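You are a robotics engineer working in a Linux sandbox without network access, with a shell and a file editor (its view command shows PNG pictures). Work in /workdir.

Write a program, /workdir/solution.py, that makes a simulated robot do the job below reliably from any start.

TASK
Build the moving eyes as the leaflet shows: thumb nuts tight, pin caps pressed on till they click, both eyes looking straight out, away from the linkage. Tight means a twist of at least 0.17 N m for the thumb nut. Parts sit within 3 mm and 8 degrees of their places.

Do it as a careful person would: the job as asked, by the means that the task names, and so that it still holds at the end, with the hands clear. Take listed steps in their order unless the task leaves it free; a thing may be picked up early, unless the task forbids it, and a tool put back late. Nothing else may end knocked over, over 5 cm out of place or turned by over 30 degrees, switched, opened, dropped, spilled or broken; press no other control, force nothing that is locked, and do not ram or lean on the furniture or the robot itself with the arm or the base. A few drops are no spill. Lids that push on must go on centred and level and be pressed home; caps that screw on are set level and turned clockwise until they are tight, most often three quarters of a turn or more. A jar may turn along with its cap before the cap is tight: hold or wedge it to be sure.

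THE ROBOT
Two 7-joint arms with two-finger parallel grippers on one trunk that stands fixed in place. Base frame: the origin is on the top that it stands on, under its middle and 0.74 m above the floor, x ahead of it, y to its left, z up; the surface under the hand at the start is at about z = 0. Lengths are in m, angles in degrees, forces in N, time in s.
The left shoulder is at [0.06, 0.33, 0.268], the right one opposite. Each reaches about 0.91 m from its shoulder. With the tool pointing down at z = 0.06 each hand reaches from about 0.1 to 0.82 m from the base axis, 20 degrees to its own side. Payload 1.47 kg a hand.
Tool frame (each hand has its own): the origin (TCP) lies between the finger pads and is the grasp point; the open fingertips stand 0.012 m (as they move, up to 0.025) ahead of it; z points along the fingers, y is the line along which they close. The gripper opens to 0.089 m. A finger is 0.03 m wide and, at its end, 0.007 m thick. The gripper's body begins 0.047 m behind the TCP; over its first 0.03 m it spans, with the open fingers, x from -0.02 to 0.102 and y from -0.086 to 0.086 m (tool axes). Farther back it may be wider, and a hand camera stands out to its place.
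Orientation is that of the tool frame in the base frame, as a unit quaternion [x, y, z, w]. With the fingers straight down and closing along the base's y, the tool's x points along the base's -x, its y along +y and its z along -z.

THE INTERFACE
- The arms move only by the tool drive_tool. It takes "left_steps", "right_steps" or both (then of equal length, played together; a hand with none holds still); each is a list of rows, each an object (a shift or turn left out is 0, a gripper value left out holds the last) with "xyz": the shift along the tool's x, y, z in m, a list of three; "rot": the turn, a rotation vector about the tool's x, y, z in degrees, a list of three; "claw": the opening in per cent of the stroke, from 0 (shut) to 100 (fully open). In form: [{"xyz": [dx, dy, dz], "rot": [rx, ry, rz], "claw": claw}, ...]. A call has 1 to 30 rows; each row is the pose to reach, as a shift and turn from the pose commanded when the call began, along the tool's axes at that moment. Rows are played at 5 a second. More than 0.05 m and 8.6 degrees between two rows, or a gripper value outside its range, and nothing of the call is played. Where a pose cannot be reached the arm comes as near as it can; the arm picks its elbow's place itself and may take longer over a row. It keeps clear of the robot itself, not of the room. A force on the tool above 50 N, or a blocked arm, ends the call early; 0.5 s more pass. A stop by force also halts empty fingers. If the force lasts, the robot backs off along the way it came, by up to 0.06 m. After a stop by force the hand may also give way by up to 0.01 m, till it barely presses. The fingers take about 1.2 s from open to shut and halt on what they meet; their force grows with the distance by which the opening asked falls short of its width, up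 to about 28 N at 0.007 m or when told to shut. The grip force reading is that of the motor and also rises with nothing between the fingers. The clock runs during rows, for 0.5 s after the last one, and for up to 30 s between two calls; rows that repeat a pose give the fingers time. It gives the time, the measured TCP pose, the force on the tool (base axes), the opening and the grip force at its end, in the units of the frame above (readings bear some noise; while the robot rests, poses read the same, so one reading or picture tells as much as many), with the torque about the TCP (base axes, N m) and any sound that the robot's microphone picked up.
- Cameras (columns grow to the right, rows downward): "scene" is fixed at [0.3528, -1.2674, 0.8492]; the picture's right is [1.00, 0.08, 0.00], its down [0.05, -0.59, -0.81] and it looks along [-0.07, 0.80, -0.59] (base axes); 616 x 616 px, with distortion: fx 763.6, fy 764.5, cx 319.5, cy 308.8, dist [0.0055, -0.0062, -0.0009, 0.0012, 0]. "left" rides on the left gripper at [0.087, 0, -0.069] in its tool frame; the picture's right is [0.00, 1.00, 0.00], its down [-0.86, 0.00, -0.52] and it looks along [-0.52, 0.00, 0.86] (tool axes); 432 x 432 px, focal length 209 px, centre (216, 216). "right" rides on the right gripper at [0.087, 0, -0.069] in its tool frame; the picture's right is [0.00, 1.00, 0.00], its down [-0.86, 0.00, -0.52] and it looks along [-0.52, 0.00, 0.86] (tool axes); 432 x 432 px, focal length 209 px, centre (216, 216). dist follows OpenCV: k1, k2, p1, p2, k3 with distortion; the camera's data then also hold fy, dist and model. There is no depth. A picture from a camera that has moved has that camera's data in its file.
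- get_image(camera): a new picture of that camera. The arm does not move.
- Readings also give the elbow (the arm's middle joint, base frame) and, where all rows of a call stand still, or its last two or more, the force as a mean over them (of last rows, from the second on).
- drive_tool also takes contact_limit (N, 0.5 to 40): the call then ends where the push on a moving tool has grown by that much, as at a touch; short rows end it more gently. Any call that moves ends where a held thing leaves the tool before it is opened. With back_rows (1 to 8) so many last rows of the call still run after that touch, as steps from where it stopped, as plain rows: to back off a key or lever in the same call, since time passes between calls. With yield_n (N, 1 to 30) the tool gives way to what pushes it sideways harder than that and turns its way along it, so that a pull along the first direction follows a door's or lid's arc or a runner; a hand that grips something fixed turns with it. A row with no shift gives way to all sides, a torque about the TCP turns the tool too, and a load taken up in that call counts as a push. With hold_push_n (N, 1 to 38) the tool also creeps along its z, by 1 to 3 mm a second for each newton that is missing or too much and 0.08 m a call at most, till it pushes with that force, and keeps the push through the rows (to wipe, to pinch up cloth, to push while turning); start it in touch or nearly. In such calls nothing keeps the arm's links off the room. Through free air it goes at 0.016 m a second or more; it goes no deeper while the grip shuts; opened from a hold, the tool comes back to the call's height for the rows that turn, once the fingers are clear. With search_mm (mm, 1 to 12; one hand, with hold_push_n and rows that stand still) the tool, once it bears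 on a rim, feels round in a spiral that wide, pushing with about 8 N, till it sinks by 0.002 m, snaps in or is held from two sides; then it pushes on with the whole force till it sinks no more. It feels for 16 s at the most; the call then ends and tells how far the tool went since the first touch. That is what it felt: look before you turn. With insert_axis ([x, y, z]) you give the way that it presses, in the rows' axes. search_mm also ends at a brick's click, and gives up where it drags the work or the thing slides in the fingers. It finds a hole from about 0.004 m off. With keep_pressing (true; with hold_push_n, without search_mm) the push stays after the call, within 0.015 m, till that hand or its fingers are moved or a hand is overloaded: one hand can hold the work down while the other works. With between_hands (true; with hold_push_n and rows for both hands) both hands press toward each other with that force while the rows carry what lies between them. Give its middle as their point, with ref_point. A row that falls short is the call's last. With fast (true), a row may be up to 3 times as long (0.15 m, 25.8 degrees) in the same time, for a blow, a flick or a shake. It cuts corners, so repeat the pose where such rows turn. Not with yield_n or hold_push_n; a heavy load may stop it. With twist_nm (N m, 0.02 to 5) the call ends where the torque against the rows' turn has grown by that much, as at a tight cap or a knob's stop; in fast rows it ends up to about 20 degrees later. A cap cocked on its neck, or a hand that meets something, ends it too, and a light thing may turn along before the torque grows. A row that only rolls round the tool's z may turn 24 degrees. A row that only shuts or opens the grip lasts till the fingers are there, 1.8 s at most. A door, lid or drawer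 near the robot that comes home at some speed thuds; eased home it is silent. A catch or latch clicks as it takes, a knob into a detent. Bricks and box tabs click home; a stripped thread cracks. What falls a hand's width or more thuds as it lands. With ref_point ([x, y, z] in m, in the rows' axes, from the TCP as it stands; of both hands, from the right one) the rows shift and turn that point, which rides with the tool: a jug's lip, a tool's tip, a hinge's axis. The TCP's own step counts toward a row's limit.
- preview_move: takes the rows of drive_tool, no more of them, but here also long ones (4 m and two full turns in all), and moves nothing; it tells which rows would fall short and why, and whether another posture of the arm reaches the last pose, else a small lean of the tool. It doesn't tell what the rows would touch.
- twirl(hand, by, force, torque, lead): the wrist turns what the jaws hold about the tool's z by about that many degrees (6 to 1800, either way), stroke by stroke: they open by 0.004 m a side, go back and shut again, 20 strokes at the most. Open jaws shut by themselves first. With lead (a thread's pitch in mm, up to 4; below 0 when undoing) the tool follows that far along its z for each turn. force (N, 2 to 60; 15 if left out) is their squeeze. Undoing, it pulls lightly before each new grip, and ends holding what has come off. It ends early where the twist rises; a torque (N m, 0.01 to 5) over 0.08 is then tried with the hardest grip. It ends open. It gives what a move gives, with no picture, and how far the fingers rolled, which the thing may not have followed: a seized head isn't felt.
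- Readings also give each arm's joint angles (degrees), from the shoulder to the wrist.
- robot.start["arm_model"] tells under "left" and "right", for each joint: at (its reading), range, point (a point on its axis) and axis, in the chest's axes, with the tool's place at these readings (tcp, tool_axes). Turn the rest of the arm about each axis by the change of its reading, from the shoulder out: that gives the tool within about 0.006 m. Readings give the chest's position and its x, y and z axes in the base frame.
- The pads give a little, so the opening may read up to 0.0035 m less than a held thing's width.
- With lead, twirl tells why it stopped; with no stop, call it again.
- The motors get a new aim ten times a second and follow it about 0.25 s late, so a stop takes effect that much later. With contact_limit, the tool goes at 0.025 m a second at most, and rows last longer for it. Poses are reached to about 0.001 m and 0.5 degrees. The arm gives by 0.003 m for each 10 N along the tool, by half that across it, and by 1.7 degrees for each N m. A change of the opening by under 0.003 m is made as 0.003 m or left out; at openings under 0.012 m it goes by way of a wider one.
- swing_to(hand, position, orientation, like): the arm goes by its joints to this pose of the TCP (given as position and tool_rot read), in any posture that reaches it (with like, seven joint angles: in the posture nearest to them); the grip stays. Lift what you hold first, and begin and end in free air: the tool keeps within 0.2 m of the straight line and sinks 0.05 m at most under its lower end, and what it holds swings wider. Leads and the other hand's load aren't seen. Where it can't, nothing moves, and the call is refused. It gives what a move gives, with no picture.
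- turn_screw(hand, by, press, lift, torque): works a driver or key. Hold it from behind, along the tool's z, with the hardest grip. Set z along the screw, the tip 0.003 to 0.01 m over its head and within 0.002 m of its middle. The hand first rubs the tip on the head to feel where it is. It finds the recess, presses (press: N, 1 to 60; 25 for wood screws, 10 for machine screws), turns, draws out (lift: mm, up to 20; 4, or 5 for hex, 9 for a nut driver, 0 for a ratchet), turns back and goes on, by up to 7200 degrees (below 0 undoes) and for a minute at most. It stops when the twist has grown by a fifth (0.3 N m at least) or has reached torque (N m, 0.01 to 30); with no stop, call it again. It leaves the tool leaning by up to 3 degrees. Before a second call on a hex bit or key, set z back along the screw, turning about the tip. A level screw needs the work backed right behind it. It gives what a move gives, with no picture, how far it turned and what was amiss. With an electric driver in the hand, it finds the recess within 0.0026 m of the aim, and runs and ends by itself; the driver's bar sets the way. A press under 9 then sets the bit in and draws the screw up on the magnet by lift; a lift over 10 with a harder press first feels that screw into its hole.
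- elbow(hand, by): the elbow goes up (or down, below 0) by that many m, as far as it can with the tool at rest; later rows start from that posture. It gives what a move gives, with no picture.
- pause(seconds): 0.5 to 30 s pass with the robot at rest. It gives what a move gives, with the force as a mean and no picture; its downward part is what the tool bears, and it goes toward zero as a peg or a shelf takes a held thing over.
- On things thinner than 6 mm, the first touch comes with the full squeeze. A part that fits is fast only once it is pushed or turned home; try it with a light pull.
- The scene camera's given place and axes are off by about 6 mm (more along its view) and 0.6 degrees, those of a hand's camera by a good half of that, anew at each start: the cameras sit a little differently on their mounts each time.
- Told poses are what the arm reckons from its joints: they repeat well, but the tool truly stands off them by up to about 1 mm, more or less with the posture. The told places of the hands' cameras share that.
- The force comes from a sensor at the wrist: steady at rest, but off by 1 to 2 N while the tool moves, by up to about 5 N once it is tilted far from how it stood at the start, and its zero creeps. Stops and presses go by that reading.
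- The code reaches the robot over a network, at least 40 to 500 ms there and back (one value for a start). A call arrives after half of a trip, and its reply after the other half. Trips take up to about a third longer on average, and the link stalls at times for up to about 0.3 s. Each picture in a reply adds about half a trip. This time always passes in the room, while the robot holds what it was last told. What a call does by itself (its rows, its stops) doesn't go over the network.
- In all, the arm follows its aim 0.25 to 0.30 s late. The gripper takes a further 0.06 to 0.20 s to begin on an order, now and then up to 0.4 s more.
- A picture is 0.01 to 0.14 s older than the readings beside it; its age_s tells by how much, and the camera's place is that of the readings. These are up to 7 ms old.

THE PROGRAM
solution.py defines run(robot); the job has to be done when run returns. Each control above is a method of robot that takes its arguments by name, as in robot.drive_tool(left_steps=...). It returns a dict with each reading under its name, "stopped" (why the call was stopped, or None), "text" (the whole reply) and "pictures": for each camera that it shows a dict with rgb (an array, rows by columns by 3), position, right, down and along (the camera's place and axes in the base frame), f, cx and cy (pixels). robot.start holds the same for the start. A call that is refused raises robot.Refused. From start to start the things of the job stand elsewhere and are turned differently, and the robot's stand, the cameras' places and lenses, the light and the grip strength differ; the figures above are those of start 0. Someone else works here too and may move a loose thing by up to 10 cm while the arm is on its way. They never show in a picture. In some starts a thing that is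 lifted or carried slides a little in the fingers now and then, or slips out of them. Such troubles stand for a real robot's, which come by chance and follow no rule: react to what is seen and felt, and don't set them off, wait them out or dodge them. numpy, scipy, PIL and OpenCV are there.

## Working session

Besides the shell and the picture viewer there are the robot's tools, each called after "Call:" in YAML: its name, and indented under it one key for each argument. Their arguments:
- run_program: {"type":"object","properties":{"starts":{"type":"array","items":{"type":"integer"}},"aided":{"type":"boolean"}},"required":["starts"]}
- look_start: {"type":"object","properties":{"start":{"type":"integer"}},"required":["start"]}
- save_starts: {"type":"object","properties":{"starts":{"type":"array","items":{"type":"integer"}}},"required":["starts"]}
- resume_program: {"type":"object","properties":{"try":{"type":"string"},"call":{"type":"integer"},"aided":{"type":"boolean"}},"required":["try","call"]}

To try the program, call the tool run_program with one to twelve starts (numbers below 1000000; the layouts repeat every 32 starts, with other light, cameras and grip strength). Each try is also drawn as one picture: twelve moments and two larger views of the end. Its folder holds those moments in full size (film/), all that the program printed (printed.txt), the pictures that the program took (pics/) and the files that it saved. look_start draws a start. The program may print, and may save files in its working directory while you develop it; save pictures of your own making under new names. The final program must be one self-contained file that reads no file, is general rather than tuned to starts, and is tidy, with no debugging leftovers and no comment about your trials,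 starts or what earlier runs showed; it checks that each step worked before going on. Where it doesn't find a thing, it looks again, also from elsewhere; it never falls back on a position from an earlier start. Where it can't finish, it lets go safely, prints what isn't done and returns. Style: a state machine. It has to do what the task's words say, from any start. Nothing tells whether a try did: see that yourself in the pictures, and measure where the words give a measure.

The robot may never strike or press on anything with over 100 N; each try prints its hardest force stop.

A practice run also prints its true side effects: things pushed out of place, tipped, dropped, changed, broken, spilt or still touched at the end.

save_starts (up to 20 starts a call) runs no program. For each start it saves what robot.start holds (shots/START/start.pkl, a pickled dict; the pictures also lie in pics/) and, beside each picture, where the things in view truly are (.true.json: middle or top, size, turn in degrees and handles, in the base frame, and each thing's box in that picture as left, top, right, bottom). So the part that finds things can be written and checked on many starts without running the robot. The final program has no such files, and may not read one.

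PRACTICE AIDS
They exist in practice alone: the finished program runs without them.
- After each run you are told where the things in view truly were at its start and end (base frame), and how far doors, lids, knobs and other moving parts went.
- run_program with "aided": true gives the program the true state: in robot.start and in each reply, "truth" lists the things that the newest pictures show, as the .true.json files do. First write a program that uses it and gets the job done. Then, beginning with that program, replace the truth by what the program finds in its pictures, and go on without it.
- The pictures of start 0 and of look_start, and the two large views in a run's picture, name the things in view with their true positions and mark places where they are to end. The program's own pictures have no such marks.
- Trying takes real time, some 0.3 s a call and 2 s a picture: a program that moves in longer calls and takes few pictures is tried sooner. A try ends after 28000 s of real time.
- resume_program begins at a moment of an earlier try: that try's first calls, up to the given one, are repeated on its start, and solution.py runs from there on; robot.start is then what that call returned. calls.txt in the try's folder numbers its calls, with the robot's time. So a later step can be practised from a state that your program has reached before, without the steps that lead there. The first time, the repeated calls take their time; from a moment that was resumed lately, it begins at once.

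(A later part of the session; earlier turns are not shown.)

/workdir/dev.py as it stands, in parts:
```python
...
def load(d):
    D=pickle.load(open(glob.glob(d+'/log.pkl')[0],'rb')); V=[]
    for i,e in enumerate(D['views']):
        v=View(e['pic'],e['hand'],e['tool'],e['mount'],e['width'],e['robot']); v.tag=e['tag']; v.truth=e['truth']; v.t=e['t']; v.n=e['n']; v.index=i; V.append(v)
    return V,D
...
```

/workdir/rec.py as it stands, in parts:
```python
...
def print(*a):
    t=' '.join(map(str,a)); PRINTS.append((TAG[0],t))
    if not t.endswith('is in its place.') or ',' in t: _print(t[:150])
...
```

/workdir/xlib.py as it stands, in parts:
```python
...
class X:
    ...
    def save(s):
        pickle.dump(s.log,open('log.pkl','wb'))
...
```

Call:
run_program:
  starts: [1,5,13,14,15,16,19,20,22,23,24,25]
  aided: true

```text
start 1: the program ran to its end; ended at 1683 s after 708 calls; force stops 0; side effects: none; picture: runs/024_start1/film.png
truly, at the start (base frame, m): eye drive plate middle [0.35, -0.144, 0.024], turned -45.0 degrees; white spacer middle [0.187, 0.009, 0.009], turned 86.0 degrees; blue eye lever middle [0.133, -0.177, 0.013], turned 81.0 degrees; eyeball middle [0.241, -0.237, 0.017], turned 172.0 degrees; white spacer middle [0.295, 0.107, 0.009], turned -140.0 degrees; blue eye lever middle [0.111, -0.074, 0.013], turned 62.0 degrees; eyeball middle [0.258, 0.037, 0.017], turned 115.0 degrees; gear motor middle [0.568, -0.303, 0.017], turned 22.0 degrees; motor strap middle [0.609, -0.2, 0.004], turned -41.0 degrees; orange crank wheel middle [0.242, -0.358, 0.014], turned 56.0 degrees; red tie bar middle [0.14, 0.075, 0.012], turned -125.0 degrees; green link middle [0.458, -0.056, 0.004], turned -81.0 degrees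; thumb nut middle [0.481, -0.239, 0.007], turned -3.0 degrees; thumb nut middle [0.499, -0.348, 0.007], turned -10.0 degrees; pin cap middle [0.357, 0.067, 0.007], turned -130.0 degrees; pin cap middle [0.167, 0.209, 0.007], turned -164.0 degrees
truly, at the end (base frame, m): eye drive plate middle [0.35, -0.145, 0.024], turned -45.0 degrees; white spacer middle [0.259, -0.133, 0.018], turned 83.0 degrees; blue eye lever middle [0.33, -0.173, 0.04], turned 48.0 degrees; eyeball middle [0.315, -0.19, 0.054], turned -43.0 degrees; white spacer middle [0.315, -0.19, 0.018], turned -172.0 degrees; blue eye lever middle [0.274, -0.117, 0.04], turned 47.0 degrees; eyeball middle [0.259, -0.133, 0.054], turned -45.0 degrees; gear motor middle [0.42, -0.161, 0.025], turned -46.0 degrees; motor strap middle [0.437, -0.178, 0.035], turned -135.0 degrees; orange crank wheel middle [0.403, -0.144, 0.047], turned -47.0 degrees; red tie bar middle [0.318, -0.128, 0.049], turned 135.0 degrees; green link middle [0.356, -0.141, 0.049], turned -18.0 degrees; thumb nut middle [0.458, -0.157, 0.045], turned 144.0 degrees; thumb nut middle [0.416, -0.2, 0.045], turned 0.0 degrees; pin cap middle [0.345, -0.157, 0.052], turned 172.0 degrees; pin cap middle [0.317, -0.128, 0.06], turned 125.0 degrees
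The second nut is tight.
The first nut is tight.
crank, insert: the crank wheel does not go down
The moving eyes are built.
real 2220s robot 1683s calls 708 pics 152

start 5: the program ran to its end; ended at 917 s after 459 calls; force stops 0; side effects: none; picture: runs/024_start5/film.png
truly, at the start (base frame, m): eye drive plate middle [0.35, -0.144, 0.024], turned -45.0 degrees; white spacer middle [0.053, -0.141, 0.009], turned 96.0 degrees; blue eye lever middle [0.338, 0.241, 0.013], turned 170.0 degrees; eyeball middle [0.353, 0.035, 0.017], turned 28.0 degrees; white spacer middle [0.249, 0.212, 0.009], turned 134.0 degrees; blue eye lever middle [0.207, 0.031, 0.013], turned -26.0 degrees; eyeball middle [0.307, 0.09, 0.017], turned -98.0 degrees; gear motor middle [0.463, -0.391, 0.017], turned -36.0 degrees; motor strap middle [0.336, -0.334, 0.004], turned 14.0 degrees; orange crank wheel middle [0.585, -0.276, 0.014], turned -120.0 degrees; red tie bar middle [0.12, 0.025, 0.012], turned 159.0 degrees; green link middle [0.765, -0.145, 0.004], turned 173.0 degrees; thumb nut middle [0.409, -0.521, 0.007], turned -61.0 degrees; thumb nut middle [0.496, -0.278, 0.007], turned 19.0 degrees; pin cap middle [0.195, -0.058, 0.007], turned -13.0 degrees; pin cap middle [0.402, -0.005, 0.007], turned 132.0 degrees
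truly, at the end (base frame, m): eye drive plate middle [0.348, -0.146, 0.024], turned -46.0 degrees; white spacer middle [0.257, -0.133, 0.018], turned 108.0 degrees; blue eye lever middle [0.273, -0.117, 0.04], turned 46.0 degrees; eyeball middle [0.353, 0.035, 0.017], turned 28.0 degrees; white spacer middle [0.312, -0.19, 0.018], turned 98.0 degrees; blue eye lever middle [0.328, -0.174, 0.04], turned 45.0 degrees; eyeball middle [0.307, 0.09, 0.017], turned -98.0 degrees; gear motor middle [0.418, -0.163, 0.025], turned -46.0 degrees; motor strap middle [0.435, -0.18, 0.035], turned 44.0 degrees; orange crank wheel middle [0.401, -0.146, 0.047], turned -48.0 degrees; red tie bar middle [0.317, -0.13, 0.049], turned 134.0 degrees; green link middle [0.765, -0.145, 0.004], turned 173.0 degrees; thumb nut middle [0.413, -0.202, 0.045], turned -23.0 degrees; thumb nut middle [0.457, -0.16, 0.045], turned -168.0 degrees; pin cap middle [0.195, -0.058, 0.007], turned -13.0 degrees; pin cap middle [0.402, -0.005, 0.007], turned 132.0 degrees
The second nut is tight.
The first nut is tight.
Giving up: no link was found within reach.
Not done: link, first lever's cap, second lever's cap, tie bar's cap, crank's cap, first eye, second eye.
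real 1140s robot 917s calls 459 pics 116

start 13: the program ran to its end; ended at 1677 s after 879 calls; force stops 0; side effects: none; picture: runs/024_start13/film.png
truly, at the start (base frame, m): eye drive plate middle [0.346, -0.149, 0.024], turned -90.0 degrees; white spacer middle [0.33, 0.034, 0.009], turned 32.0 degrees; blue eye lever middle [0.163, -0.157, 0.013], turned 46.0 degrees; eyeball middle [0.484, -0.239, 0.017], turned 43.0 degrees; white spacer middle [0.447, 0.146, 0.009], turned -122.0 degrees; blue eye lever middle [0.466, 0.006, 0.013], turned -84.0 degrees; eyeball middle [0.541, 0.118, 0.017], turned 109.0 degrees; gear motor middle [0.168, -0.282, 0.017], turned -83.0 degrees; motor strap middle [0.494, -0.097, 0.004], turned 80.0 degrees; orange crank wheel middle [0.408, -0.35, 0.014], turned -24.0 degrees; red tie bar middle [0.251, 0.133, 0.012], turned 89.0 degrees; green link middle [0.477, -0.379, 0.004], turned -75.0 degrees; thumb nut middle [0.364, -0.411, 0.007], turned -14.0 degrees; thumb nut middle [0.59, -0.412, 0.007], turned -148.0 degrees; pin cap middle [0.381, 0.07, 0.007], turned 169.0 degrees; pin cap middle [0.395, 0.215, 0.007], turned -164.0 degrees
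truly, at the end (base frame, m): eye drive plate middle [0.344, -0.149, 0.024], turned -90.0 degrees; white spacer middle [0.289, -0.076, 0.018], turned 14.0 degrees; blue eye lever middle [0.31, -0.156, 0.04], turned 0.0 degrees; eyeball middle [0.288, -0.075, 0.054], turned -90.0 degrees; blue eye lever middle [0.311, -0.076, 0.04], turned 0.0 degrees; eyeball middle [0.287, -0.156, 0.054], turned -90.0 degrees; gear motor middle [0.382, -0.211, 0.025], turned -91.0 degrees; motor strap middle [0.383, -0.234, 0.035], turned -1.0 degrees; orange crank wheel middle [0.383, -0.187, 0.047], turned -91.0 degrees; red tie bar middle [0.333, -0.116, 0.049], turned 89.0 degrees; green link middle [0.352, -0.151, 0.049], turned -62.0 degrees; thumb nut middle [0.352, -0.235, 0.045], turned 6.0 degrees; thumb nut middle [0.412, -0.235, 0.045], turned -142.0 degrees; pin cap middle [0.37, -0.187, 0.06], turned 148.0 degrees; pin cap middle [0.333, -0.116, 0.06], turned 151.0 degrees; pin cap middle [0.332, -0.156, 0.052], turned -148.0 degrees
motor, approach: the left hand has no way to [ 0.165 -0.255  0.031]
motor, approach: the left hand has no way to [ 0.168 -0.277  0.036]
motor, approach: the left hand has no way to [ 0.171 -0.301  0.031]
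strap, grasp: the motor strap is not where it was
strap, carry: the part slipped out of the left hand
The second nut is tight.
The first nut is tight.
crank, insert: the crank wheel does not go down
The moving eyes are built.
real 2341s robot 1677s calls 879 pics 176

start 14: the program ran to its end; ended at 1397 s after 755 calls; force stops 0; side effects: none; picture: runs/024_start14/film.png
truly, at the start (base frame, m): eye drive plate middle [0.375, -0.164, 0.024], turned 138.0 degrees; white spacer middle [0.324, 0.273, 0.009], turned 4.0 degrees; blue eye lever middle [0.222, -0.07, 0.013], turned 144.0 degrees; eyeball middle [0.096, 0.058, 0.017], turned 153.0 degrees; white spacer middle [0.285, 0.179, 0.009], turned -121.0 degrees; blue eye lever middle [0.136, -0.245, 0.013], turned -39.0 degrees; eyeball middle [0.244, 0.01, 0.017], turned 32.0 degrees; gear motor middle [0.509, -0.454, 0.017], turned -34.0 degrees; motor strap middle [0.302, -0.402, 0.004], turned -45.0 degrees; orange crank wheel middle [0.331, -0.335, 0.014], turned 77.0 degrees; red tie bar middle [0.222, 0.09, 0.012], turned 53.0 degrees; green link middle [0.651, -0.258, 0.004], turned 56.0 degrees; thumb nut middle [0.568, -0.2, 0.007], turned 78.0 degrees; thumb nut middle [0.54, -0.136, 0.007], turned -148.0 degrees; pin cap middle [0.682, -0.179, 0.007], turned -52.0 degrees; pin cap middle [0.533, -0.324, 0.007], turned 97.0 degrees
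truly, at the end (base frame, m): eye drive plate middle [0.373, -0.163, 0.024], turned 138.0 degrees; white spacer middle [0.405, -0.116, 0.018], turned -26.0 degrees; blue eye lever middle [0.45, -0.186, 0.04], turned -131.0 degrees; eyeball middle [0.406, -0.116, 0.054], turned 140.0 degrees; white spacer middle [0.465, -0.169, 0.018], turned -131.0 degrees; blue eye lever middle [0.391, -0.133, 0.04], turned -130.0 degrees; eyeball middle [0.465, -0.169, 0.054], turned 139.0 degrees; gear motor middle [0.302, -0.151, 0.025], turned 138.0 degrees; motor strap middle [0.284, -0.135, 0.035], turned -132.0 degrees; orange crank wheel middle [0.32, -0.167, 0.047], turned 136.0 degrees; red tie bar middle [0.406, -0.176, 0.049], turned -42.0 degrees; green link middle [0.368, -0.167, 0.049], turned 166.0 degrees; thumb nut middle [0.264, -0.157, 0.045], turned -77.0 degrees; thumb nut middle [0.304, -0.112, 0.045], turned -32.0 degrees; pin cap middle [0.329, -0.158, 0.061], turned -163.0 degrees; pin cap middle [0.376, -0.15, 0.052], turned 128.0 degrees
strap, carry: the left hand has no way to [ 0.304 -0.154  0.094]
strap, set_down: the left hand has no way to [0.32  0.031 0.031]
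The second nut is tight.
The first nut is tight.
second lever, approach: the left hand has no way to [ 0.153 -0.257  0.032]
second lever, insert: the eye lever does not go down
The moving eyes are built.
real 2083s robot 1397s calls 755 pics 164

start 15: the program ran to its end; ended at 377 s after 227 calls; force stops 0; side effects: none; picture: runs/024_start15/film.png
truly, at the start (base frame, m): eye drive plate middle [0.296, 0.301, 0.024], turned -90.0 degrees; white spacer middle [0.159, 0.402, 0.009], turned -3.0 degrees; blue eye lever middle [0.24, 0.462, 0.013], turned 153.0 degrees; eyeball middle [0.425, 0.327, 0.017], turned -109.0 degrees; white spacer middle [0.277, 0.515, 0.009], turned -59.0 degrees; blue eye lever middle [0.346, 0.59, 0.013], turned 35.0 degrees; eyeball middle [0.212, 0.613, 0.017], turned 156.0 degrees; motor strap middle [0.428, 0.227, 0.004], turned 119.0 degrees; orange crank wheel middle [0.249, 0.118, 0.014], turned 166.0 degrees; red tie bar middle [0.541, 0.577, 0.012], turned 23.0 degrees; green link middle [0.381, 0.141, 0.004], turned 25.0 degrees; thumb nut middle [0.302, 0.072, 0.007], turned 170.0 degrees; thumb nut middle [0.418, -0.014, 0.007], turned 147.0 degrees; pin cap middle [0.317, 0.511, 0.007], turned -150.0 degrees; pin cap middle [0.196, 0.543, 0.007], turned -171.0 degrees; pin cap middle [0.178, 0.198, 0.007], turned 177.0 degrees
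truly, at the end (base frame, m): eye drive plate middle [0.296, 0.301, 0.024], turned -90.0 degrees; white spacer middle [0.159, 0.402, 0.009], turned -3.0 degrees; blue eye lever middle [0.24, 0.462, 0.013], turned 153.0 degrees; eyeball middle [0.425, 0.327, 0.017], turned -109.0 degrees; white spacer middle [0.277, 0.515, 0.009], turned -59.0 degrees; blue eye lever middle [0.346, 0.59, 0.013], turned 35.0 degrees; eyeball middle [0.212, 0.613, 0.017], turned 156.0 degrees; gear motor middle [0.16, -0.05, 0.017], turned 60.0 degrees; motor strap middle [0.428, 0.227, 0.004], turned 119.0 degrees; orange crank wheel middle [0.249, 0.118, 0.014], turned 166.0 degrees; red tie bar middle [0.541, 0.577, 0.012], turned 23.0 degrees; green link middle [0.381, 0.141, 0.004], turned 25.0 degrees; thumb nut middle [0.302, 0.072, 0.007], turned 170.0 degrees; thumb nut middle [0.418, -0.014, 0.007], turned 147.0 degrees; pin cap middle [0.317, 0.511, 0.007], turned -150.0 degrees; pin cap middle [0.196, 0.543, 0.007], turned -171.0 degrees
motor, approach: the right hand has no way to [0.116 0.184 0.034]
motor, set_down: the left hand has no way to [ 0.14  -0.085  0.102]
motor, recover: the left hand has no way to [ 0.145 -0.076  0.13 ]
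motor, recover: the left hand has no way to [ 0.146 -0.076  0.13 ]
motor, recover: the left hand has no way to [ 0.146 -0.076  0.13 ]
motor, recover: the left hand has no way to [ 0.146 -0.076  0.13 ]
motor, recover: the left hand has no way to [ 0.146 -0.076  0.13 ]
motor, recover: the left hand has no way to [ 0.146 -0.076  0.13 ]
motor, recover: the left hand has no way to [ 0.146 -0.076  0.13 ]
motor, recover: the left hand has no way to [ 0.146 -0.076  0.13 ]
motor, recover: the left hand has no way to [ 0.146 -0.076  0.13 ]
motor, recover: the left hand has no way to [ 0.146 -0.076  0.13 ]
motor, recover: the left hand has no way to [ 0.146 -0.076  0.13 ]
motor, recover: the left hand has no way to [ 0.146 -0.076  0.13 ]
motor, recover: the left hand has no way to [ 0.146 -0.076  0.13 ]
motor, recover: the left hand has no way to [ 0.146 -0.076  0.13 ]
motor, recover: the left hand has no way to [ 0.146 -0.076  0.13 ]
motor, recover: the left hand has no way to [ 0.146 -0.076  0.13 ]
motor, recover: the left hand has no way to [ 0.146 -0.076  0.13 ]
motor, recover: the left hand has no way to [ 0.146 -0.076  0.13 ]
motor, recover: the left hand has no way to [ 0.146 -0.076  0.13 ]
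motor, recover: the left hand has no way to [ 0.146 -0.076  0.13 ]
motor, recover: the left hand has no way to [ 0.146 -0.076  0.13 ]
motor, recover: the left hand has no way to [ 0.146 -0.076  0.13 ]
Not done: motor, strap, first nut, second nut, first spacer, second spacer, first lever, second lever, crank, tie bar, link, first lever's cap, second
real 378s robot 377s calls 227 pics 22

start 16: the program ran to its end; ended at 1262 s after 435 calls; force stops 0; side effects: none; picture: runs/024_start16/film.png
truly, at the start (base frame, m): eye drive plate middle [0.272, -0.274, 0.024], turned -134.0 degrees; white spacer middle [0.099, 0.108, 0.009], turned -140.0 degrees; blue eye lever middle [0.274, -0.081, 0.013], turned 19.0 degrees; eyeball middle [0.169, -0.009, 0.017], turned 13.0 degrees; white spacer middle [0.28, 0.129, 0.009], turned -92.0 degrees; blue eye lever middle [0.249, 0.176, 0.013], turned 29.0 degrees; eyeball middle [0.231, 0.037, 0.017], turned 126.0 degrees; gear motor middle [0.372, -0.45, 0.017], turned -153.0 degrees; motor strap middle [0.621, -0.252, 0.004], turned -134.0 degrees; orange crank wheel middle [0.443, -0.106, 0.014], turned 7.0 degrees; red tie bar middle [0.17, -0.137, 0.012], turned 120.0 degrees; green link middle [0.359, -0.023, 0.004], turned -133.0 degrees; thumb nut middle [0.52, -0.25, 0.007], turned 94.0 degrees; thumb nut middle [0.34, -0.134, 0.007], turned -2.0 degrees; pin cap middle [0.217, -0.047, 0.007], turned 104.0 degrees; pin cap middle [0.36, 0.208, 0.007], turned -145.0 degrees
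truly, at the end (base frame, m): eye drive plate middle [0.265, -0.269, 0.024], turned -138.0 degrees; white spacer middle [0.099, 0.108, 0.009], turned -140.0 degrees; blue eye lever middle [0.274, -0.081, 0.013], turned 19.0 degrees; eyeball middle [0.169, -0.009, 0.017], turned 13.0 degrees; white spacer middle [0.28, 0.129, 0.009], turned -92.0 degrees; blue eye lever middle [0.249, 0.176, 0.013], turned 29.0 degrees; eyeball middle [0.231, 0.037, 0.017], turned 126.0 degrees; gear motor middle [0.245, -0.338, 0.026], turned -138.0 degrees; motor strap middle [0.227, -0.354, 0.035], turned -48.0 degrees; orange crank wheel middle [0.443, -0.106, 0.014], turned 7.0 degrees; red tie bar middle [0.17, -0.137, 0.012], turned 120.0 degrees; green link middle [0.359, -0.023, 0.004], turned -133.0 degrees; thumb nut middle [0.519, -0.551, 0.007], turned 108.0 degrees; thumb nut middle [0.207, -0.332, 0.046], turned 30.0 degrees; pin cap middle [0.217, -0.047, 0.007], turned 104.0 degrees; pin cap middle [0.36, 0.208, 0.007], turned -145.0 degrees
first nut, grasp: the thumb nut is not where it was
second nut, carry: the part slipped out of the right hand
second nut, run_down: the nut does not turn as it should: the arm has no room for the strokes
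Giving up: no thumb nut was found within reach.
Not done: second nut, first spacer, second spacer, first lever, second lever, crank, tie bar, link, first lever's cap, second lever's cap, tie bar's c
real 1475s robot 1262s calls 435 pics 104

start 19: the program ran to its end; ended at 1198 s after 655 calls; force stops 1, the hardest at 50 N; side effects: none; picture: runs/024_start19/film.png
truly, at the start (base frame, m): eye drive plate middle [0.35, -0.144, 0.024], turned -45.0 degrees; white spacer middle [0.054, -0.121, 0.009], turned 17.0 degrees; blue eye lever middle [0.427, -0.025, 0.013], turned 52.0 degrees; eyeball middle [0.257, 0.057, 0.017], turned -1.0 degrees; white spacer middle [0.154, -0.154, 0.009], turned -117.0 degrees; blue eye lever middle [0.253, 0.17, 0.013], turned 76.0 degrees; eyeball middle [0.229, -0.226, 0.017], turned -64.0 degrees; gear motor middle [0.54, -0.19, 0.017], turned 41.0 degrees; motor strap middle [0.426, -0.346, 0.004], turned -28.0 degrees; orange crank wheel middle [0.464, -0.281, 0.014], turned -104.0 degrees; red tie bar middle [0.144, 0.028, 0.012], turned -70.0 degrees; green link middle [0.682, -0.209, 0.004], turned 161.0 degrees; thumb nut middle [0.574, -0.339, 0.007], turned -27.0 degrees; thumb nut middle [0.447, -0.51, 0.007], turned 0.0 degrees; pin cap middle [0.19, -0.058, 0.007], turned -171.0 degrees; pin cap middle [0.249, -0.007, 0.007], turned 51.0 degrees
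truly, at the end (base frame, m): eye drive plate middle [0.35, -0.145, 0.024], turned -45.0 degrees; white spacer middle [0.315, -0.19, 0.018], turned 53.0 degrees; blue eye lever middle [0.331, -0.175, 0.04], turned 44.0 degrees; eyeball middle [0.259, -0.134, 0.054], turned -46.0 degrees; white spacer middle [0.259, -0.133, 0.018], turned -102.0 degrees; blue eye lever middle [0.275, -0.118, 0.04], turned 44.0 degrees; eyeball middle [0.314, -0.191, 0.054], turned -46.0 degrees; gear motor middle [0.421, -0.162, 0.025], turned -46.0 degrees; motor strap middle [0.437, -0.178, 0.035], turned 44.0 degrees; orange crank wheel middle [0.404, -0.145, 0.047], turned -45.0 degrees; red tie bar middle [0.319, -0.131, 0.049], turned -45.0 degrees; green link middle [0.357, -0.142, 0.049], turned -17.0 degrees; thumb nut middle [0.416, -0.2, 0.045], turned -21.0 degrees; thumb nut middle [0.458, -0.158, 0.045], turned -160.0 degrees; pin cap middle [0.291, -0.102, 0.052], turned -151.0 degrees; pin cap middle [0.249, -0.007, 0.007], turned 51.0 degrees
The second nut is tight.
The first nut is tight.
The moving eyes are built.
real 1641s robot 1198s calls 655 pics 144

start 20: the program ran to its end; ended at 1102 s after 459 calls; force stops 0; side effects: none; picture: runs/024_start20/film.png
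truly, at the start (base frame, m): eye drive plate middle [0.182, -0.131, 0.024], turned -104.0 degrees; white spacer middle [0.3, 0.085, 0.009], turned 13.0 degrees; blue eye lever middle [0.374, -0.103, 0.013], turned -35.0 degrees; eyeball middle [0.419, -0.004, 0.017], turned -2.0 degrees; white spacer middle [0.46, 0.059, 0.009], turned 110.0 degrees; blue eye lever middle [0.272, 0.148, 0.013], turned 55.0 degrees; eyeball middle [0.409, 0.144, 0.017], turned 74.0 degrees; gear motor middle [0.263, -0.343, 0.017], turned 166.0 degrees; motor strap middle [0.365, -0.191, 0.004], turned -68.0 degrees; orange crank wheel middle [0.477, -0.079, 0.014], turned 21.0 degrees; red tie bar middle [0.303, 0.32, 0.012], turned 140.0 degrees; green link middle [0.477, -0.224, 0.004], turned -135.0 degrees; thumb nut middle [0.377, -0.264, 0.007], turned -163.0 degrees; thumb nut middle [0.56, -0.335, 0.007], turned -165.0 degrees; pin cap middle [0.571, 0.245, 0.007], turned -158.0 degrees; pin cap middle [0.337, 0.027, 0.007], turned -50.0 degrees
truly, at the end (base frame, m): 
first nut, carry: the left hand has no way to [ 0.17  -0.216  0.069]
first nut, carry: the left hand has no way to [ 0.169 -0.216  0.069]
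first nut, recover: the part slipped out of the left hand
first nut, carry: the left hand has no way to [ 0.17  -0.216  0.069]
Giving up: no thumb nut was found within reach.
Not done: first nut, second nut, first spacer, second spacer, first lever, second lever, crank, tie bar, link, first lever's cap, second lever's cap, 
real 1585s robot 1102s calls 459 pics 67

start 22: the program ran to its end; ended at 957 s after 442 calls; force stops 0; side effects: none; picture: runs/024_start22/film.png
truly, at the start (base frame, m): eye drive plate middle [0.327, -0.132, 0.024], turned -48.0 degrees; white spacer middle [0.136, -0.282, 0.009], turned -145.0 degrees; blue eye lever middle [0.158, -0.064, 0.013], turned 137.0 degrees; eyeball middle [0.204, -0.289, 0.017], turned -32.0 degrees; blue eye lever middle [0.372, 0.016, 0.013], turned 102.0 degrees; eyeball middle [0.183, 0.04, 0.017], turned 16.0 degrees; gear motor middle [0.615, -0.302, 0.017], turned -148.0 degrees; motor strap middle [0.384, -0.31, 0.004], turned 45.0 degrees; orange crank wheel middle [0.455, -0.431, 0.014], turned -78.0 degrees; red tie bar middle [0.159, 0.152, 0.012], turned -57.0 degrees; green link middle [0.688, -0.219, 0.004], turned 161.0 degrees; thumb nut middle [0.461, -0.048, 0.007], turned -125.0 degrees; thumb nut middle [0.545, -0.21, 0.007], turned -165.0 degrees; pin cap middle [0.288, 0.061, 0.007], turned -137.0 degrees; pin cap middle [0.512, -0.112, 0.007], turned -14.0 degrees; pin cap middle [0.236, -0.223, 0.007], turned 128.0 degrees
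truly, at the end (base frame, m): eye drive plate middle [0.326, -0.133, 0.024], turned -49.0 degrees; white spacer middle [0.136, -0.282, 0.009], turned -145.0 degrees; blue eye lever middle [0.158, -0.064, 0.013], turned 137.0 degrees; eyeball middle [0.204, -0.289, 0.017], turned -32.0 degrees; white spacer middle [0.075, 0.007, 0.009], turned 54.0 degrees; blue eye lever middle [0.372, 0.016, 0.013], turned 102.0 degrees; eyeball middle [0.183, 0.04, 0.017], turned 16.0 degrees; gear motor middle [0.396, -0.154, 0.026], turned -49.0 degrees; motor strap middle [0.411, -0.173, 0.035], turned 41.0 degrees; orange crank wheel middle [0.455, -0.431, 0.014], turned -78.0 degrees; red tie bar middle [0.159, 0.152, 0.012], turned -57.0 degrees; green link middle [0.688, -0.219, 0.004], turned 161.0 degrees; thumb nut middle [0.389, -0.192, 0.046], turned -179.0 degrees; thumb nut middle [0.434, -0.153, 0.045], turned 110.0 degrees; pin cap middle [0.218, -0.011, 0.007], turned -166.0 degrees; pin cap middle [0.288, 0.061, 0.007], turned -137.0 degrees
The second nut is tight.
The first nut is tight.
first spacer, approach: the left hand has no way to [ 0.138 -0.281  0.032]
first spacer, approach: the left hand has no way to [ 0.136 -0.279  0.032]
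first spacer, approach: the right hand has no way to [ 0.139 -0.281  0.032]
first spacer, approach: the right hand has no way to [ 0.136 -0.279  0.032]
Giving up: no spacer was found within reach.
Not done: first spacer, second spacer, first lever, second lever, crank, tie bar, link, first lever's cap, second lever's cap, tie bar's cap, crank's 
real 1218s robot 957s calls 442 pics 96

start 23: the program ran to its end; ended at 1315 s after 688 calls; force stops 0; side effects: none; picture: runs/024_start23/film.png
truly, at the start (base frame, m): eye drive plate middle [0.296, -0.233, 0.024], turned 48.0 degrees; white spacer middle [0.465, -0.199, 0.009], turned 46.0 degrees; blue eye lever middle [0.416, -0.141, 0.013], turned 131.0 degrees; eyeball middle [0.148, -0.08, 0.017], turned 146.0 degrees; white spacer middle [0.28, 0.12, 0.009], turned 127.0 degrees; blue eye lever middle [0.249, -0.082, 0.013], turned -96.0 degrees; eyeball middle [0.445, -0.057, 0.017], turned 142.0 degrees; gear motor middle [0.499, -0.261, 0.017], turned -6.0 degrees; motor strap middle [0.345, -0.022, 0.004], turned -130.0 degrees; orange crank wheel middle [0.616, -0.271, 0.014], turned 106.0 degrees; red tie bar middle [0.143, 0.123, 0.012], turned -136.0 degrees; green link middle [0.478, -0.397, 0.004], turned 146.0 degrees; thumb nut middle [0.344, -0.446, 0.007], turned -107.0 degrees; thumb nut middle [0.393, -0.405, 0.007], turned 180.0 degrees; pin cap middle [0.165, 0.008, 0.007], turned 47.0 degrees; pin cap middle [0.226, 0.11, 0.007], turned 168.0 degrees
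truly, at the end (base frame, m): eye drive plate middle [0.292, -0.233, 0.024], turned 50.0 degrees; white spacer middle [0.288, -0.325, 0.018], turned 26.0 degrees; blue eye lever middle [0.27, -0.311, 0.04], turned 142.0 degrees; eyeball middle [0.34, -0.264, 0.054], turned 52.0 degrees; white spacer middle [0.34, -0.263, 0.018], turned 106.0 degrees; blue eye lever middle [0.322, -0.25, 0.04], turned 142.0 degrees; eyeball middle [0.288, -0.325, 0.054], turned 52.0 degrees; gear motor middle [0.302, -0.161, 0.025], turned 50.0 degrees; motor strap middle [0.316, -0.142, 0.035], turned 140.0 degrees; orange crank wheel middle [0.286, -0.179, 0.047], turned 49.0 degrees; red tie bar middle [0.279, -0.266, 0.049], turned -130.0 degrees; green link middle [0.287, -0.227, 0.049], turned 77.0 degrees; thumb nut middle [0.294, -0.123, 0.045], turned 105.0 degrees; thumb nut middle [0.34, -0.162, 0.045], turned -143.0 degrees; pin cap middle [0.279, -0.266, 0.06], turned 52.0 degrees; pin cap middle [0.253, -0.297, 0.052], turned 152.0 degrees
The second nut is tight.
The first nut is tight.
second lever, grasp: the eye lever is not where it was
The moving eyes are built.
real 2060s robot 1315s calls 688 pics 143

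start 24: the program ran to its end; ended at 1754 s after 853 calls; force stops 0; side effects: none; picture: runs/024_start24/film.png
truly, at the start (base frame, m): eye drive plate middle [0.324, -0.235, 0.024], turned -130.0 degrees; white spacer middle [0.08, 0.064, 0.009], turned 86.0 degrees; blue eye lever middle [0.225, -0.012, 0.013], turned -100.0 degrees; eyeball middle [0.32, 0.204, 0.017], turned 15.0 degrees; white spacer middle [0.194, -0.163, 0.009], turned -90.0 degrees; blue eye lever middle [0.14, -0.063, 0.013], turned 48.0 degrees; eyeball middle [0.38, -0.038, 0.017], turned 158.0 degrees; gear motor middle [0.492, -0.357, 0.017], turned 60.0 degrees; motor strap middle [0.44, -0.123, 0.004], turned -40.0 degrees; orange crank wheel middle [0.651, -0.268, 0.014], turned -90.0 degrees; red tie bar middle [0.247, -0.083, 0.012], turned -115.0 degrees; green link middle [0.534, -0.174, 0.004], turned 77.0 degrees; thumb nut middle [0.507, -0.255, 0.007], turned 107.0 degrees; thumb nut middle [0.583, -0.348, 0.007], turned 97.0 degrees; pin cap middle [0.291, 0.023, 0.007], turned -110.0 degrees; pin cap middle [0.107, 0.012, 0.007], turned 19.0 degrees
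truly, at the end (base frame, m): eye drive plate middle [0.323, -0.235, 0.024], turned -131.0 degrees; white spacer middle [0.275, -0.203, 0.018], turned 105.0 degrees; blue eye lever middle [0.345, -0.157, 0.04], turned -39.0 degrees; eyeball middle [0.328, -0.142, 0.054], turned -130.0 degrees; white spacer middle [0.328, -0.143, 0.018], turned -76.0 degrees; blue eye lever middle [0.292, -0.218, 0.04], turned -40.0 degrees; eyeball middle [0.275, -0.203, 0.054], turned -130.0 degrees; gear motor middle [0.311, -0.306, 0.025], turned -132.0 degrees; motor strap middle [0.297, -0.324, 0.035], turned -41.0 degrees; orange crank wheel middle [0.328, -0.289, 0.047], turned -135.0 degrees; red tie bar middle [0.336, -0.202, 0.049], turned -131.0 degrees; green link middle [0.327, -0.241, 0.049], turned 77.0 degrees; thumb nut middle [0.273, -0.305, 0.045], turned 14.0 degrees; thumb nut middle [0.318, -0.344, 0.045], turned 47.0 degrees; pin cap middle [0.31, -0.232, 0.052], turned -128.0 degrees; pin cap middle [0.318, -0.28, 0.06], turned -67.0 degrees
The second nut is tight.
The first nut is tight.
second spacer, set_down: the part slipped out of the left hand
tie bar, insert: the left hand has no way to [ 0.335 -0.203  0.061]
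The moving eyes are built.
real 2215s robot 1754s calls 853 pics 179

start 25: the program ran to its end; ended at 1247 s after 678 calls; force stops 0; side effects: none; picture: runs/024_start25/film.png
truly, at the start (base frame, m): eye drive plate middle [0.337, -0.129, 0.024], turned -44.0 degrees; white spacer middle [0.213, 0.159, 0.009], turned 98.0 degrees; blue eye lever middle [0.229, 0.006, 0.013], turned -157.0 degrees; eyeball middle [0.23, -0.228, 0.017], turned 61.0 degrees; white spacer middle [0.276, 0.043, 0.009], turned -137.0 degrees; blue eye lever middle [0.105, -0.21, 0.013], turned -39.0 degrees; eyeball middle [0.366, 0.257, 0.017], turned 161.0 degrees; gear motor middle [0.419, -0.443, 0.017], turned -20.0 degrees; motor strap middle [0.666, -0.19, 0.004], turned 26.0 degrees; orange crank wheel middle [0.383, -0.313, 0.014], turned 19.0 degrees; red tie bar middle [0.42, -0.008, 0.012], turned 158.0 degrees; green link middle [0.527, -0.223, 0.004], turned -48.0 degrees; thumb nut middle [0.436, -0.281, 0.007], turned -166.0 degrees; thumb nut middle [0.598, -0.327, 0.007], turned -176.0 degrees; pin cap middle [0.528, -0.123, 0.007], turned 81.0 degrees; pin cap middle [0.122, -0.143, 0.007], turned -98.0 degrees
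truly, at the end (base frame, m): eye drive plate middle [0.337, -0.131, 0.024], turned -45.0 degrees; white spacer middle [0.303, -0.176, 0.018], turned 52.0 degrees; blue eye lever middle [0.262, -0.104, 0.04], turned 44.0 degrees; eyeball middle [0.246, -0.12, 0.054], turned -46.0 degrees; white spacer middle [0.246, -0.119, 0.018], turned -160.0 degrees; blue eye lever middle [0.319, -0.16, 0.04], turned 44.0 degrees; eyeball middle [0.303, -0.176, 0.054], turned -46.0 degrees; gear motor middle [0.407, -0.147, 0.025], turned -45.0 degrees; motor strap middle [0.425, -0.163, 0.035], turned 45.0 degrees; orange crank wheel middle [0.39, -0.13, 0.047], turned -41.0 degrees; red tie bar middle [0.307, -0.117, 0.049], turned 135.0 degrees; green link middle [0.344, -0.128, 0.049], turned -17.0 degrees; thumb nut middle [0.403, -0.185, 0.045], turned -141.0 degrees; thumb nut middle [0.446, -0.143, 0.045], turned -138.0 degrees; pin cap middle [0.335, -0.145, 0.052], turned 66.0 degrees; pin cap middle [0.278, -0.088, 0.052], turned -74.0 degrees
The second nut is tight.
The first nut is tight.
second eye, approach: the left hand has no way to [0.365 0.258 0.032]
The moving eyes are built.
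real 1859s robot 1247s calls 678 pics 152
```

```bash
cd /workdir; cat show.py | head -30; python3 ev.py 024_start20 '^[012]:' | cut -c1-190 | tail -48
```

```text
import sys,re
from dev import *
V,D=load(sys.argv[1]); pat=sys.argv[2]; cols=int(sys.argv[3]) if len(sys.argv)>3 else 4; sc=float(sys.argv[4]) if len(sys.argv)>4 else 1
ims=[]
for v in V:
    if re.search(pat,v.tag) or re.fullmatch(pat,'#%d'%v.index):
        im=(255*(v.rgb[:360,:,::-1]/220.).clip(0,1)**0.7).astype(np.uint8).copy()
        cv2.putText(im,f'{v.index} {v.tag}',(4,350),0,0.55,(0,255,255),1); ims.append(im)
cv2.imwrite('tmp/a.png',tile(ims[:24],cols,sc))
2:approach n290-294 v38-39 real12 cpu0 dt20 
2:grasp n294-299 v39-40 real7 cpu0 dt8 
2:carry n299-314 v40-40 real13 cpu1 dt8 NoWay('the left hand has no way to [ 0.169 -0.216  0.069]')
2:recover n314-315 v40-40 real1 cpu0 dt1 Trouble('the part slipped out of the left hand')
2:recover n315-318 v40-41 real3 cpu0 dt2 
2:choose n318-318 v41-41 real0 cpu0 dt0 l turn195 lean0 hold0 st90 sc0.23 [0.44  0.249]  
2:hunt n318-329 v41-44 real17 cpu4 dt19 
2:choose n329-329 v44-44 real0 cpu0 dt0 l turn195 lean0 hold0 st90 sc0.23 [0.44  0.249]  
2:inspect n329-343 v44-47 real18 cpu2 dt23 
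2:choose n343-343 v47-47 real13 cpu13 dt0 l turn225 lean0 hold0 st30 sc0.05 [0.415 0.226]  
2:approach n343-347 v47-48 real12 cpu1 dt19 
2:grasp n347-353 v48-49 real7 cpu0 dt9 
2:carry n353-368 v49-49 real11 cpu1 dt8 NoWay('the left hand has no way to [ 0.17  -0.216  0.069]')
2:recover n368-369 v49-49 real2 cpu0 dt1 
2:set_down n369-375 v49-50 real10 cpu1 dt10 
2:choose n375-375 v50-50 real0 cpu0 dt0 l turn225 lean0 hold0 st30 sc1.00 [0.417 0.228] [0.42 0.25] 
2:inspect n375-387 v50-53 real14 cpu2 dt18 
2:choose n387-387 v53-53 real47 cpu45 dt0 
2:search n387-392 v53-54 real23 cpu1 dt41 
2:choose n392-392 v54-54 real47 cpu44 dt0 
2:search n392-398 v54-55 real24 cpu1 dt43 
2:choose n398-398 v55-55 real50 cpu47 dt0 
2:search n398-406 v55-56 real27 cpu1 dt48 
2:choose n406-406 v56-56 real46 cpu45 dt0 
2:search n406-410 v56-57 real20 cpu1 dt38 
2:choose n410-410 v57-57 real44 cpu44 dt0 
2:search n410-418 v57-58 real27 cpu1 dt48 
2:choose n418-418 v58-58 real50 cpu47 dt0 
2:search n418-426 v58-59 real26 cpu1 dt47 
2:choose n426-426 v59-59 real58 cpu47 dt0 
2:search n426-429 v59-60 real17 cpu1 dt35 
2:choose n429-429 v60-60 real77 cpu49 dt0 
2:search n429-433 v60-61 real18 cpu1 dt37 
2:choose n433-433 v61-61 real65 cpu45 dt0 
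2:search n433-436 v61-62 real19 cpu1 dt33 
2:choose n436-436 v62-62 real57 cpu45 dt0 
2:search n436-439 v62-63 real17 cpu0 dt35 
2:choose n439-439 v63-63 real47 cpu44 dt0 
2:search n439-443 v63-64 real18 cpu1 dt36 
2:choose n443-443 v64-64 real47 cpu43 dt0 
2:search n443-447 v64-65 real19 cpu1 dt37 
2:choose n447-447 v65-65 real43 cpu41 dt0 
2:search n447-451 v65-66 real21 cpu1 dt39 
2:choose n451-451 v66-66 real43 cpu42 dt0 
2:search n451-455 v66-67 real21 cpu1 dt39 
2:choose n455-455 v67-67 real40 cpu40 dt0 
2:search n455-455 v67-67 real0 cpu0 dt0 GiveUp('no thumb nut was found within reach')
2:retire n455-459 v67-67 real17 cpu0 dt33 
```

View /workdir/runs/024_start20/film.png

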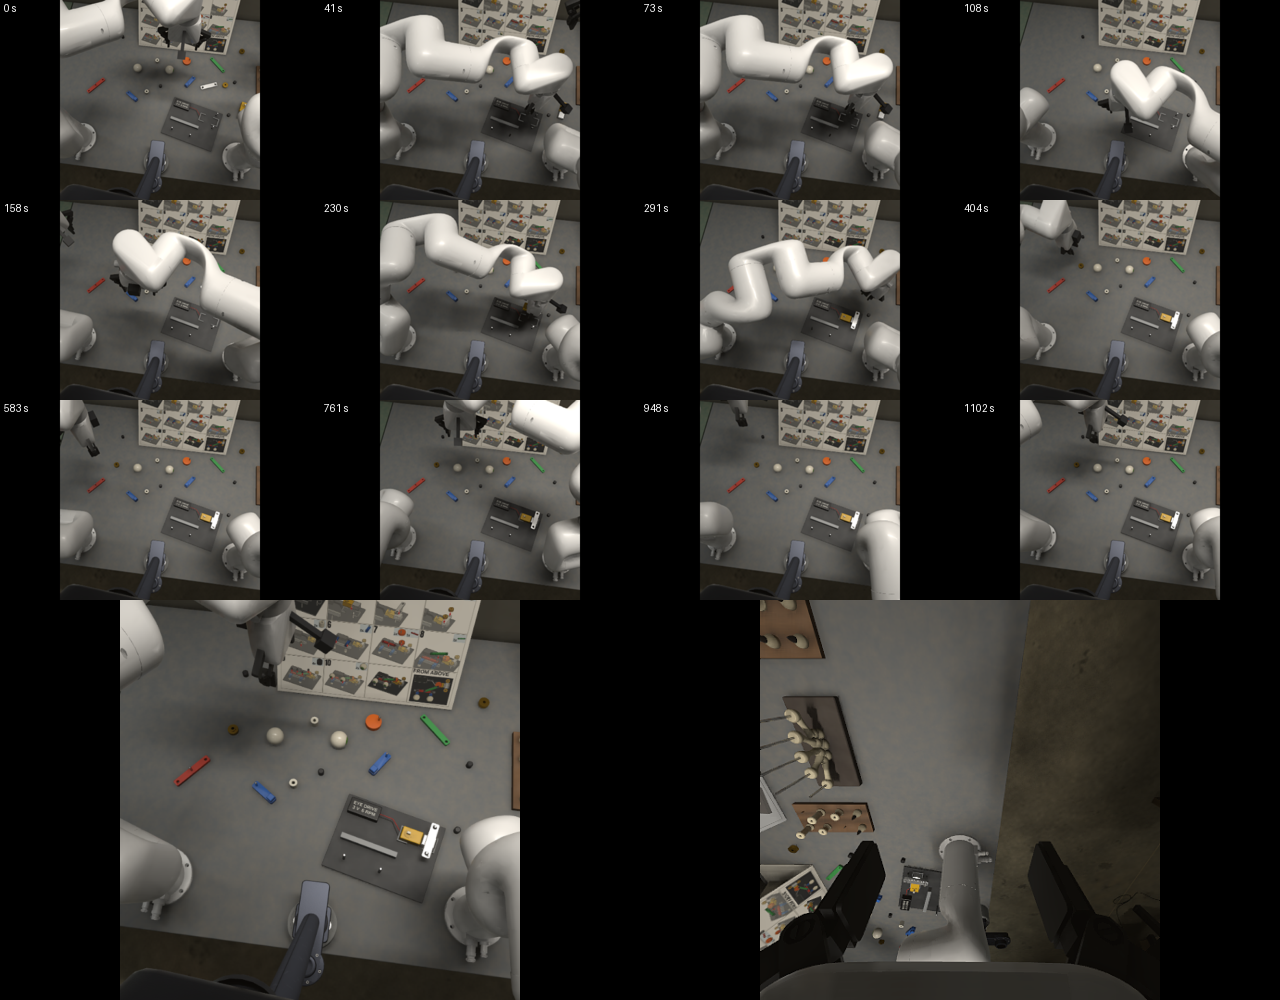

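```bash
cd /workdir; python3 - <<'E'
import pickle,glob,re,collections
C=collections.Counter(); ex={}
for r in sorted(glob.glob('runs/024*')):
    D=pickle.load(open(r+'/log.pkl','rb'))
    for c in D['calls']:
        t=c[3].get('text','') if c[1]=='preview_move' else (c[3].get('stopped') or '')
        if c[1]=='preview_move' and 'fall short' not in t: continue
        if not t: continue
        key=c[1]+re.sub(r'[-\d.]+','#',t)[:260]; key=re.sub(r'left|right','H',key); key=re.sub(r'(#, )+','#',key); C[key]+=1; ex[key]=(r[9:],c[0],t)
for k,n in C.most_common(22): print(n,ex[k][0],ex[k][1],ex[k][2][:520].replace('\n',' / '))
E
```

```text
250 start5 400 stopped in row 12 (right hand): the force on the tool changed by as much as was asked; the commanded pose now lies on the row's line, as far along as the tool got
38 start5 378 stopped in row 5 (right hand): it sank and bears again, or is held from two sides; the commanded pose is now the measured one
38 start25 366 left hand would fall short: row 3, 4, 5, 6, 7, 8, 9, 10, 11, 12, 13, 14 (row 3: the arm would meet the other arm; short by 0.014 m and 5.0 degrees; another posture of the arm reaches the last pose)
33 start22 361 right hand would fall short: row 15, 16 (row 15: the arm would meet the robot's body; short by 0.016 m and 0.0 degrees; no clear posture reaches the last pose from here)
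33 start20 368 left hand would fall short: row 13, 14 (row 13: the arm would meet the other arm; short by 0.006 m and 1.0 degrees; no clear posture reaches the last pose from here; it does with the tool turned by [-14.0, -4.0, 0.0] degrees about the base axes)
20 start13 101 left hand would fall short: row 29 (row 29: the arm would meet the robot's body; short by 0.063 m and 0.0 degrees; no clear posture reaches the last pose from here; it does with the tool turned by [7.0, 27.0, -11.0] degrees about the base axes)
18 start5 252 the twist at the wrist rose to the torque asked for
15 start20 268 left hand would fall short: row 13 (row 13: the arm would meet the other arm; short by 0.015 m and 0.0 degrees; no clear posture reaches the last pose from here; it does with the tool turned by [7.0, 13.0, 0.0] degrees about the base axes)
6 start22 325 left hand would fall short: row 14, 15, 16, 17, 18 (row 14: the arm would meet the other arm; short by 0.012 m and 3.0 degrees; no clear posture reaches the last pose from here)
4 start24 360 stopped in row 18 (left hand): the held thing left the tool; the commanded pose is now the measured one
4 start14 387 left hand would fall short: row 10 (row 10: the arm would meet the other arm; short by 0.025 m and 6.0 degrees; another posture of the arm reaches the last pose)
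1 start14 107 stopped in row 13 (left hand): the arm was blocked (upper arm on something outside); the commanded pose is now the measured one
1 start16 249 the arm has no room for the strokes
1 start19 486 stopped in row 1 (right hand): the force on the tool passed its limit at 50 N (the readings are from after the stop); the commanded pose is now the measured one
1 start24 386 stopped in row 19 (left hand): the arm was blocked (forearm on something outside); the commanded pose is now the measured one
```

```bash
cd /workdir; python3 - <<'E'
from PIL import Image
ims=[Image.open(f'runs/024_start{s}/film.png').crop((120,600,520,1000)) for s in (5,15,16,22,14,24)]
W=Image.new('RGB',(1200,800))
for i,im in enumerate(ims): W.paste(im,(400*(i%3),400*(i//3)))
W.save('tmp/a.png')
E
ls runs/024_start14/film | head -20; python3 ev.py 024_start19 '1[1-4]:press' full | grep -B7 -A3 "limit at 50" | cut -c1-200; python3 - <<'E'
import pickle,numpy as np
np.set_printoptions(precision=3,suppress=True)
for r,n in (('024_start14',107),('024_start24',386)):
    D=pickle.load(open('/workdir/runs/'+r+'/log.pkl','rb'))
    for c in D['calls']:
        if c[0]==n: print(r,c[4],{k:v for k,v in c[3].items() if 'left' in k or 'right_pos' in k}); 
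    F=D['extra']['floor']; print(F[:3,3],np.degrees(np.arctan2(F[1,0],F[0,0])),[e for e in D['events'] if e['n']>=n][0]['snap']['room'])
E
```

```text
00_0s.png
01_45s.png
02_100s.png
03_147s.png
04_214s.png
05_301s.png
06_483s.png
07_676s.png
08_834s.png
09_979s.png
10_1209s.png
11_1397s.png
024_start14 1:carry {'left_position': [0.1723, -0.0001, 0.1097], 'left_tool_rot': [0.986, -0.062, 0.154, 0.009], 'left_ft_force': [-0.4, 0.2, 0.5], 'left_torque': [-0.02, 0.0, 0.03], 'left_grip_width': 0.0179, 'left_gripper_force': 20.0, 'left_joint angles': [-8.1, 97.8, 109.3, 149.1, -91.4, 118.3, 128.9], 'left_elbow': [0.3571, 0.322, 0.2459], 'right_position': [0.3506, -0.3309, 0.3611], "left joints allow a turn about the tool's z of": [300.0, -40.0], 'the left upper arm leant on something, up to 89 N': '', 'stopped in row 13 (left hand)': 'the arm was blocked (upper arm on something outside); the commanded pose is now the measured one'}
[0.225 0.228 0.   ] -44.7 [(np.float64(-1.5030000000000001), np.float64(-0.17699999999999882)), (np.float64(0.11300000000000143), np.float64(0.5390000000000018)), (np.float64(0.741000000000002), np.float64(1.4990000000000028))]
024_start24 5:hunt {'left_position': [0.3159, 0.1759, 0.2389], 'left_tool_rot': [-0.149, 0.989, 0.0, -0.001], 'left_ft_force': [0.6, 0.7, 0.2], 'left_torque': [-0.11, 0.08, 0.0], 'left_grip_width': 0.0883, 'left_gripper_force': 0.1, 'left_joint angles': [81.2, -47.2, -39.7, 144.5, -28.6, 77.0, -104.0], 'left_elbow': [0.0649, 0.5199, 0.497], 'right_position': [0.0603, -0.6201, 0.361], "left joints allow a turn about the tool's z of": [120.0, -350.0], 'the left forearm leant on something, up to 39 N': '', 'stopped in row 19 (left hand)': 'the arm was blocked (forearm on something outside); the commanded pose is now the measured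 one'}
[0.241 0.238 0.   ] -45.3 [(np.float64(-1.5030000000000001), np.float64(-0.19699999999999884)), (np.float64(0.13700000000000145), np.float64(0.5590000000000018)), (np.float64(0.737000000000002), np.float64(1.1630000000000023)), (np.float64(1.3090000000000026), np.float64(1.4990000000000028))]
```

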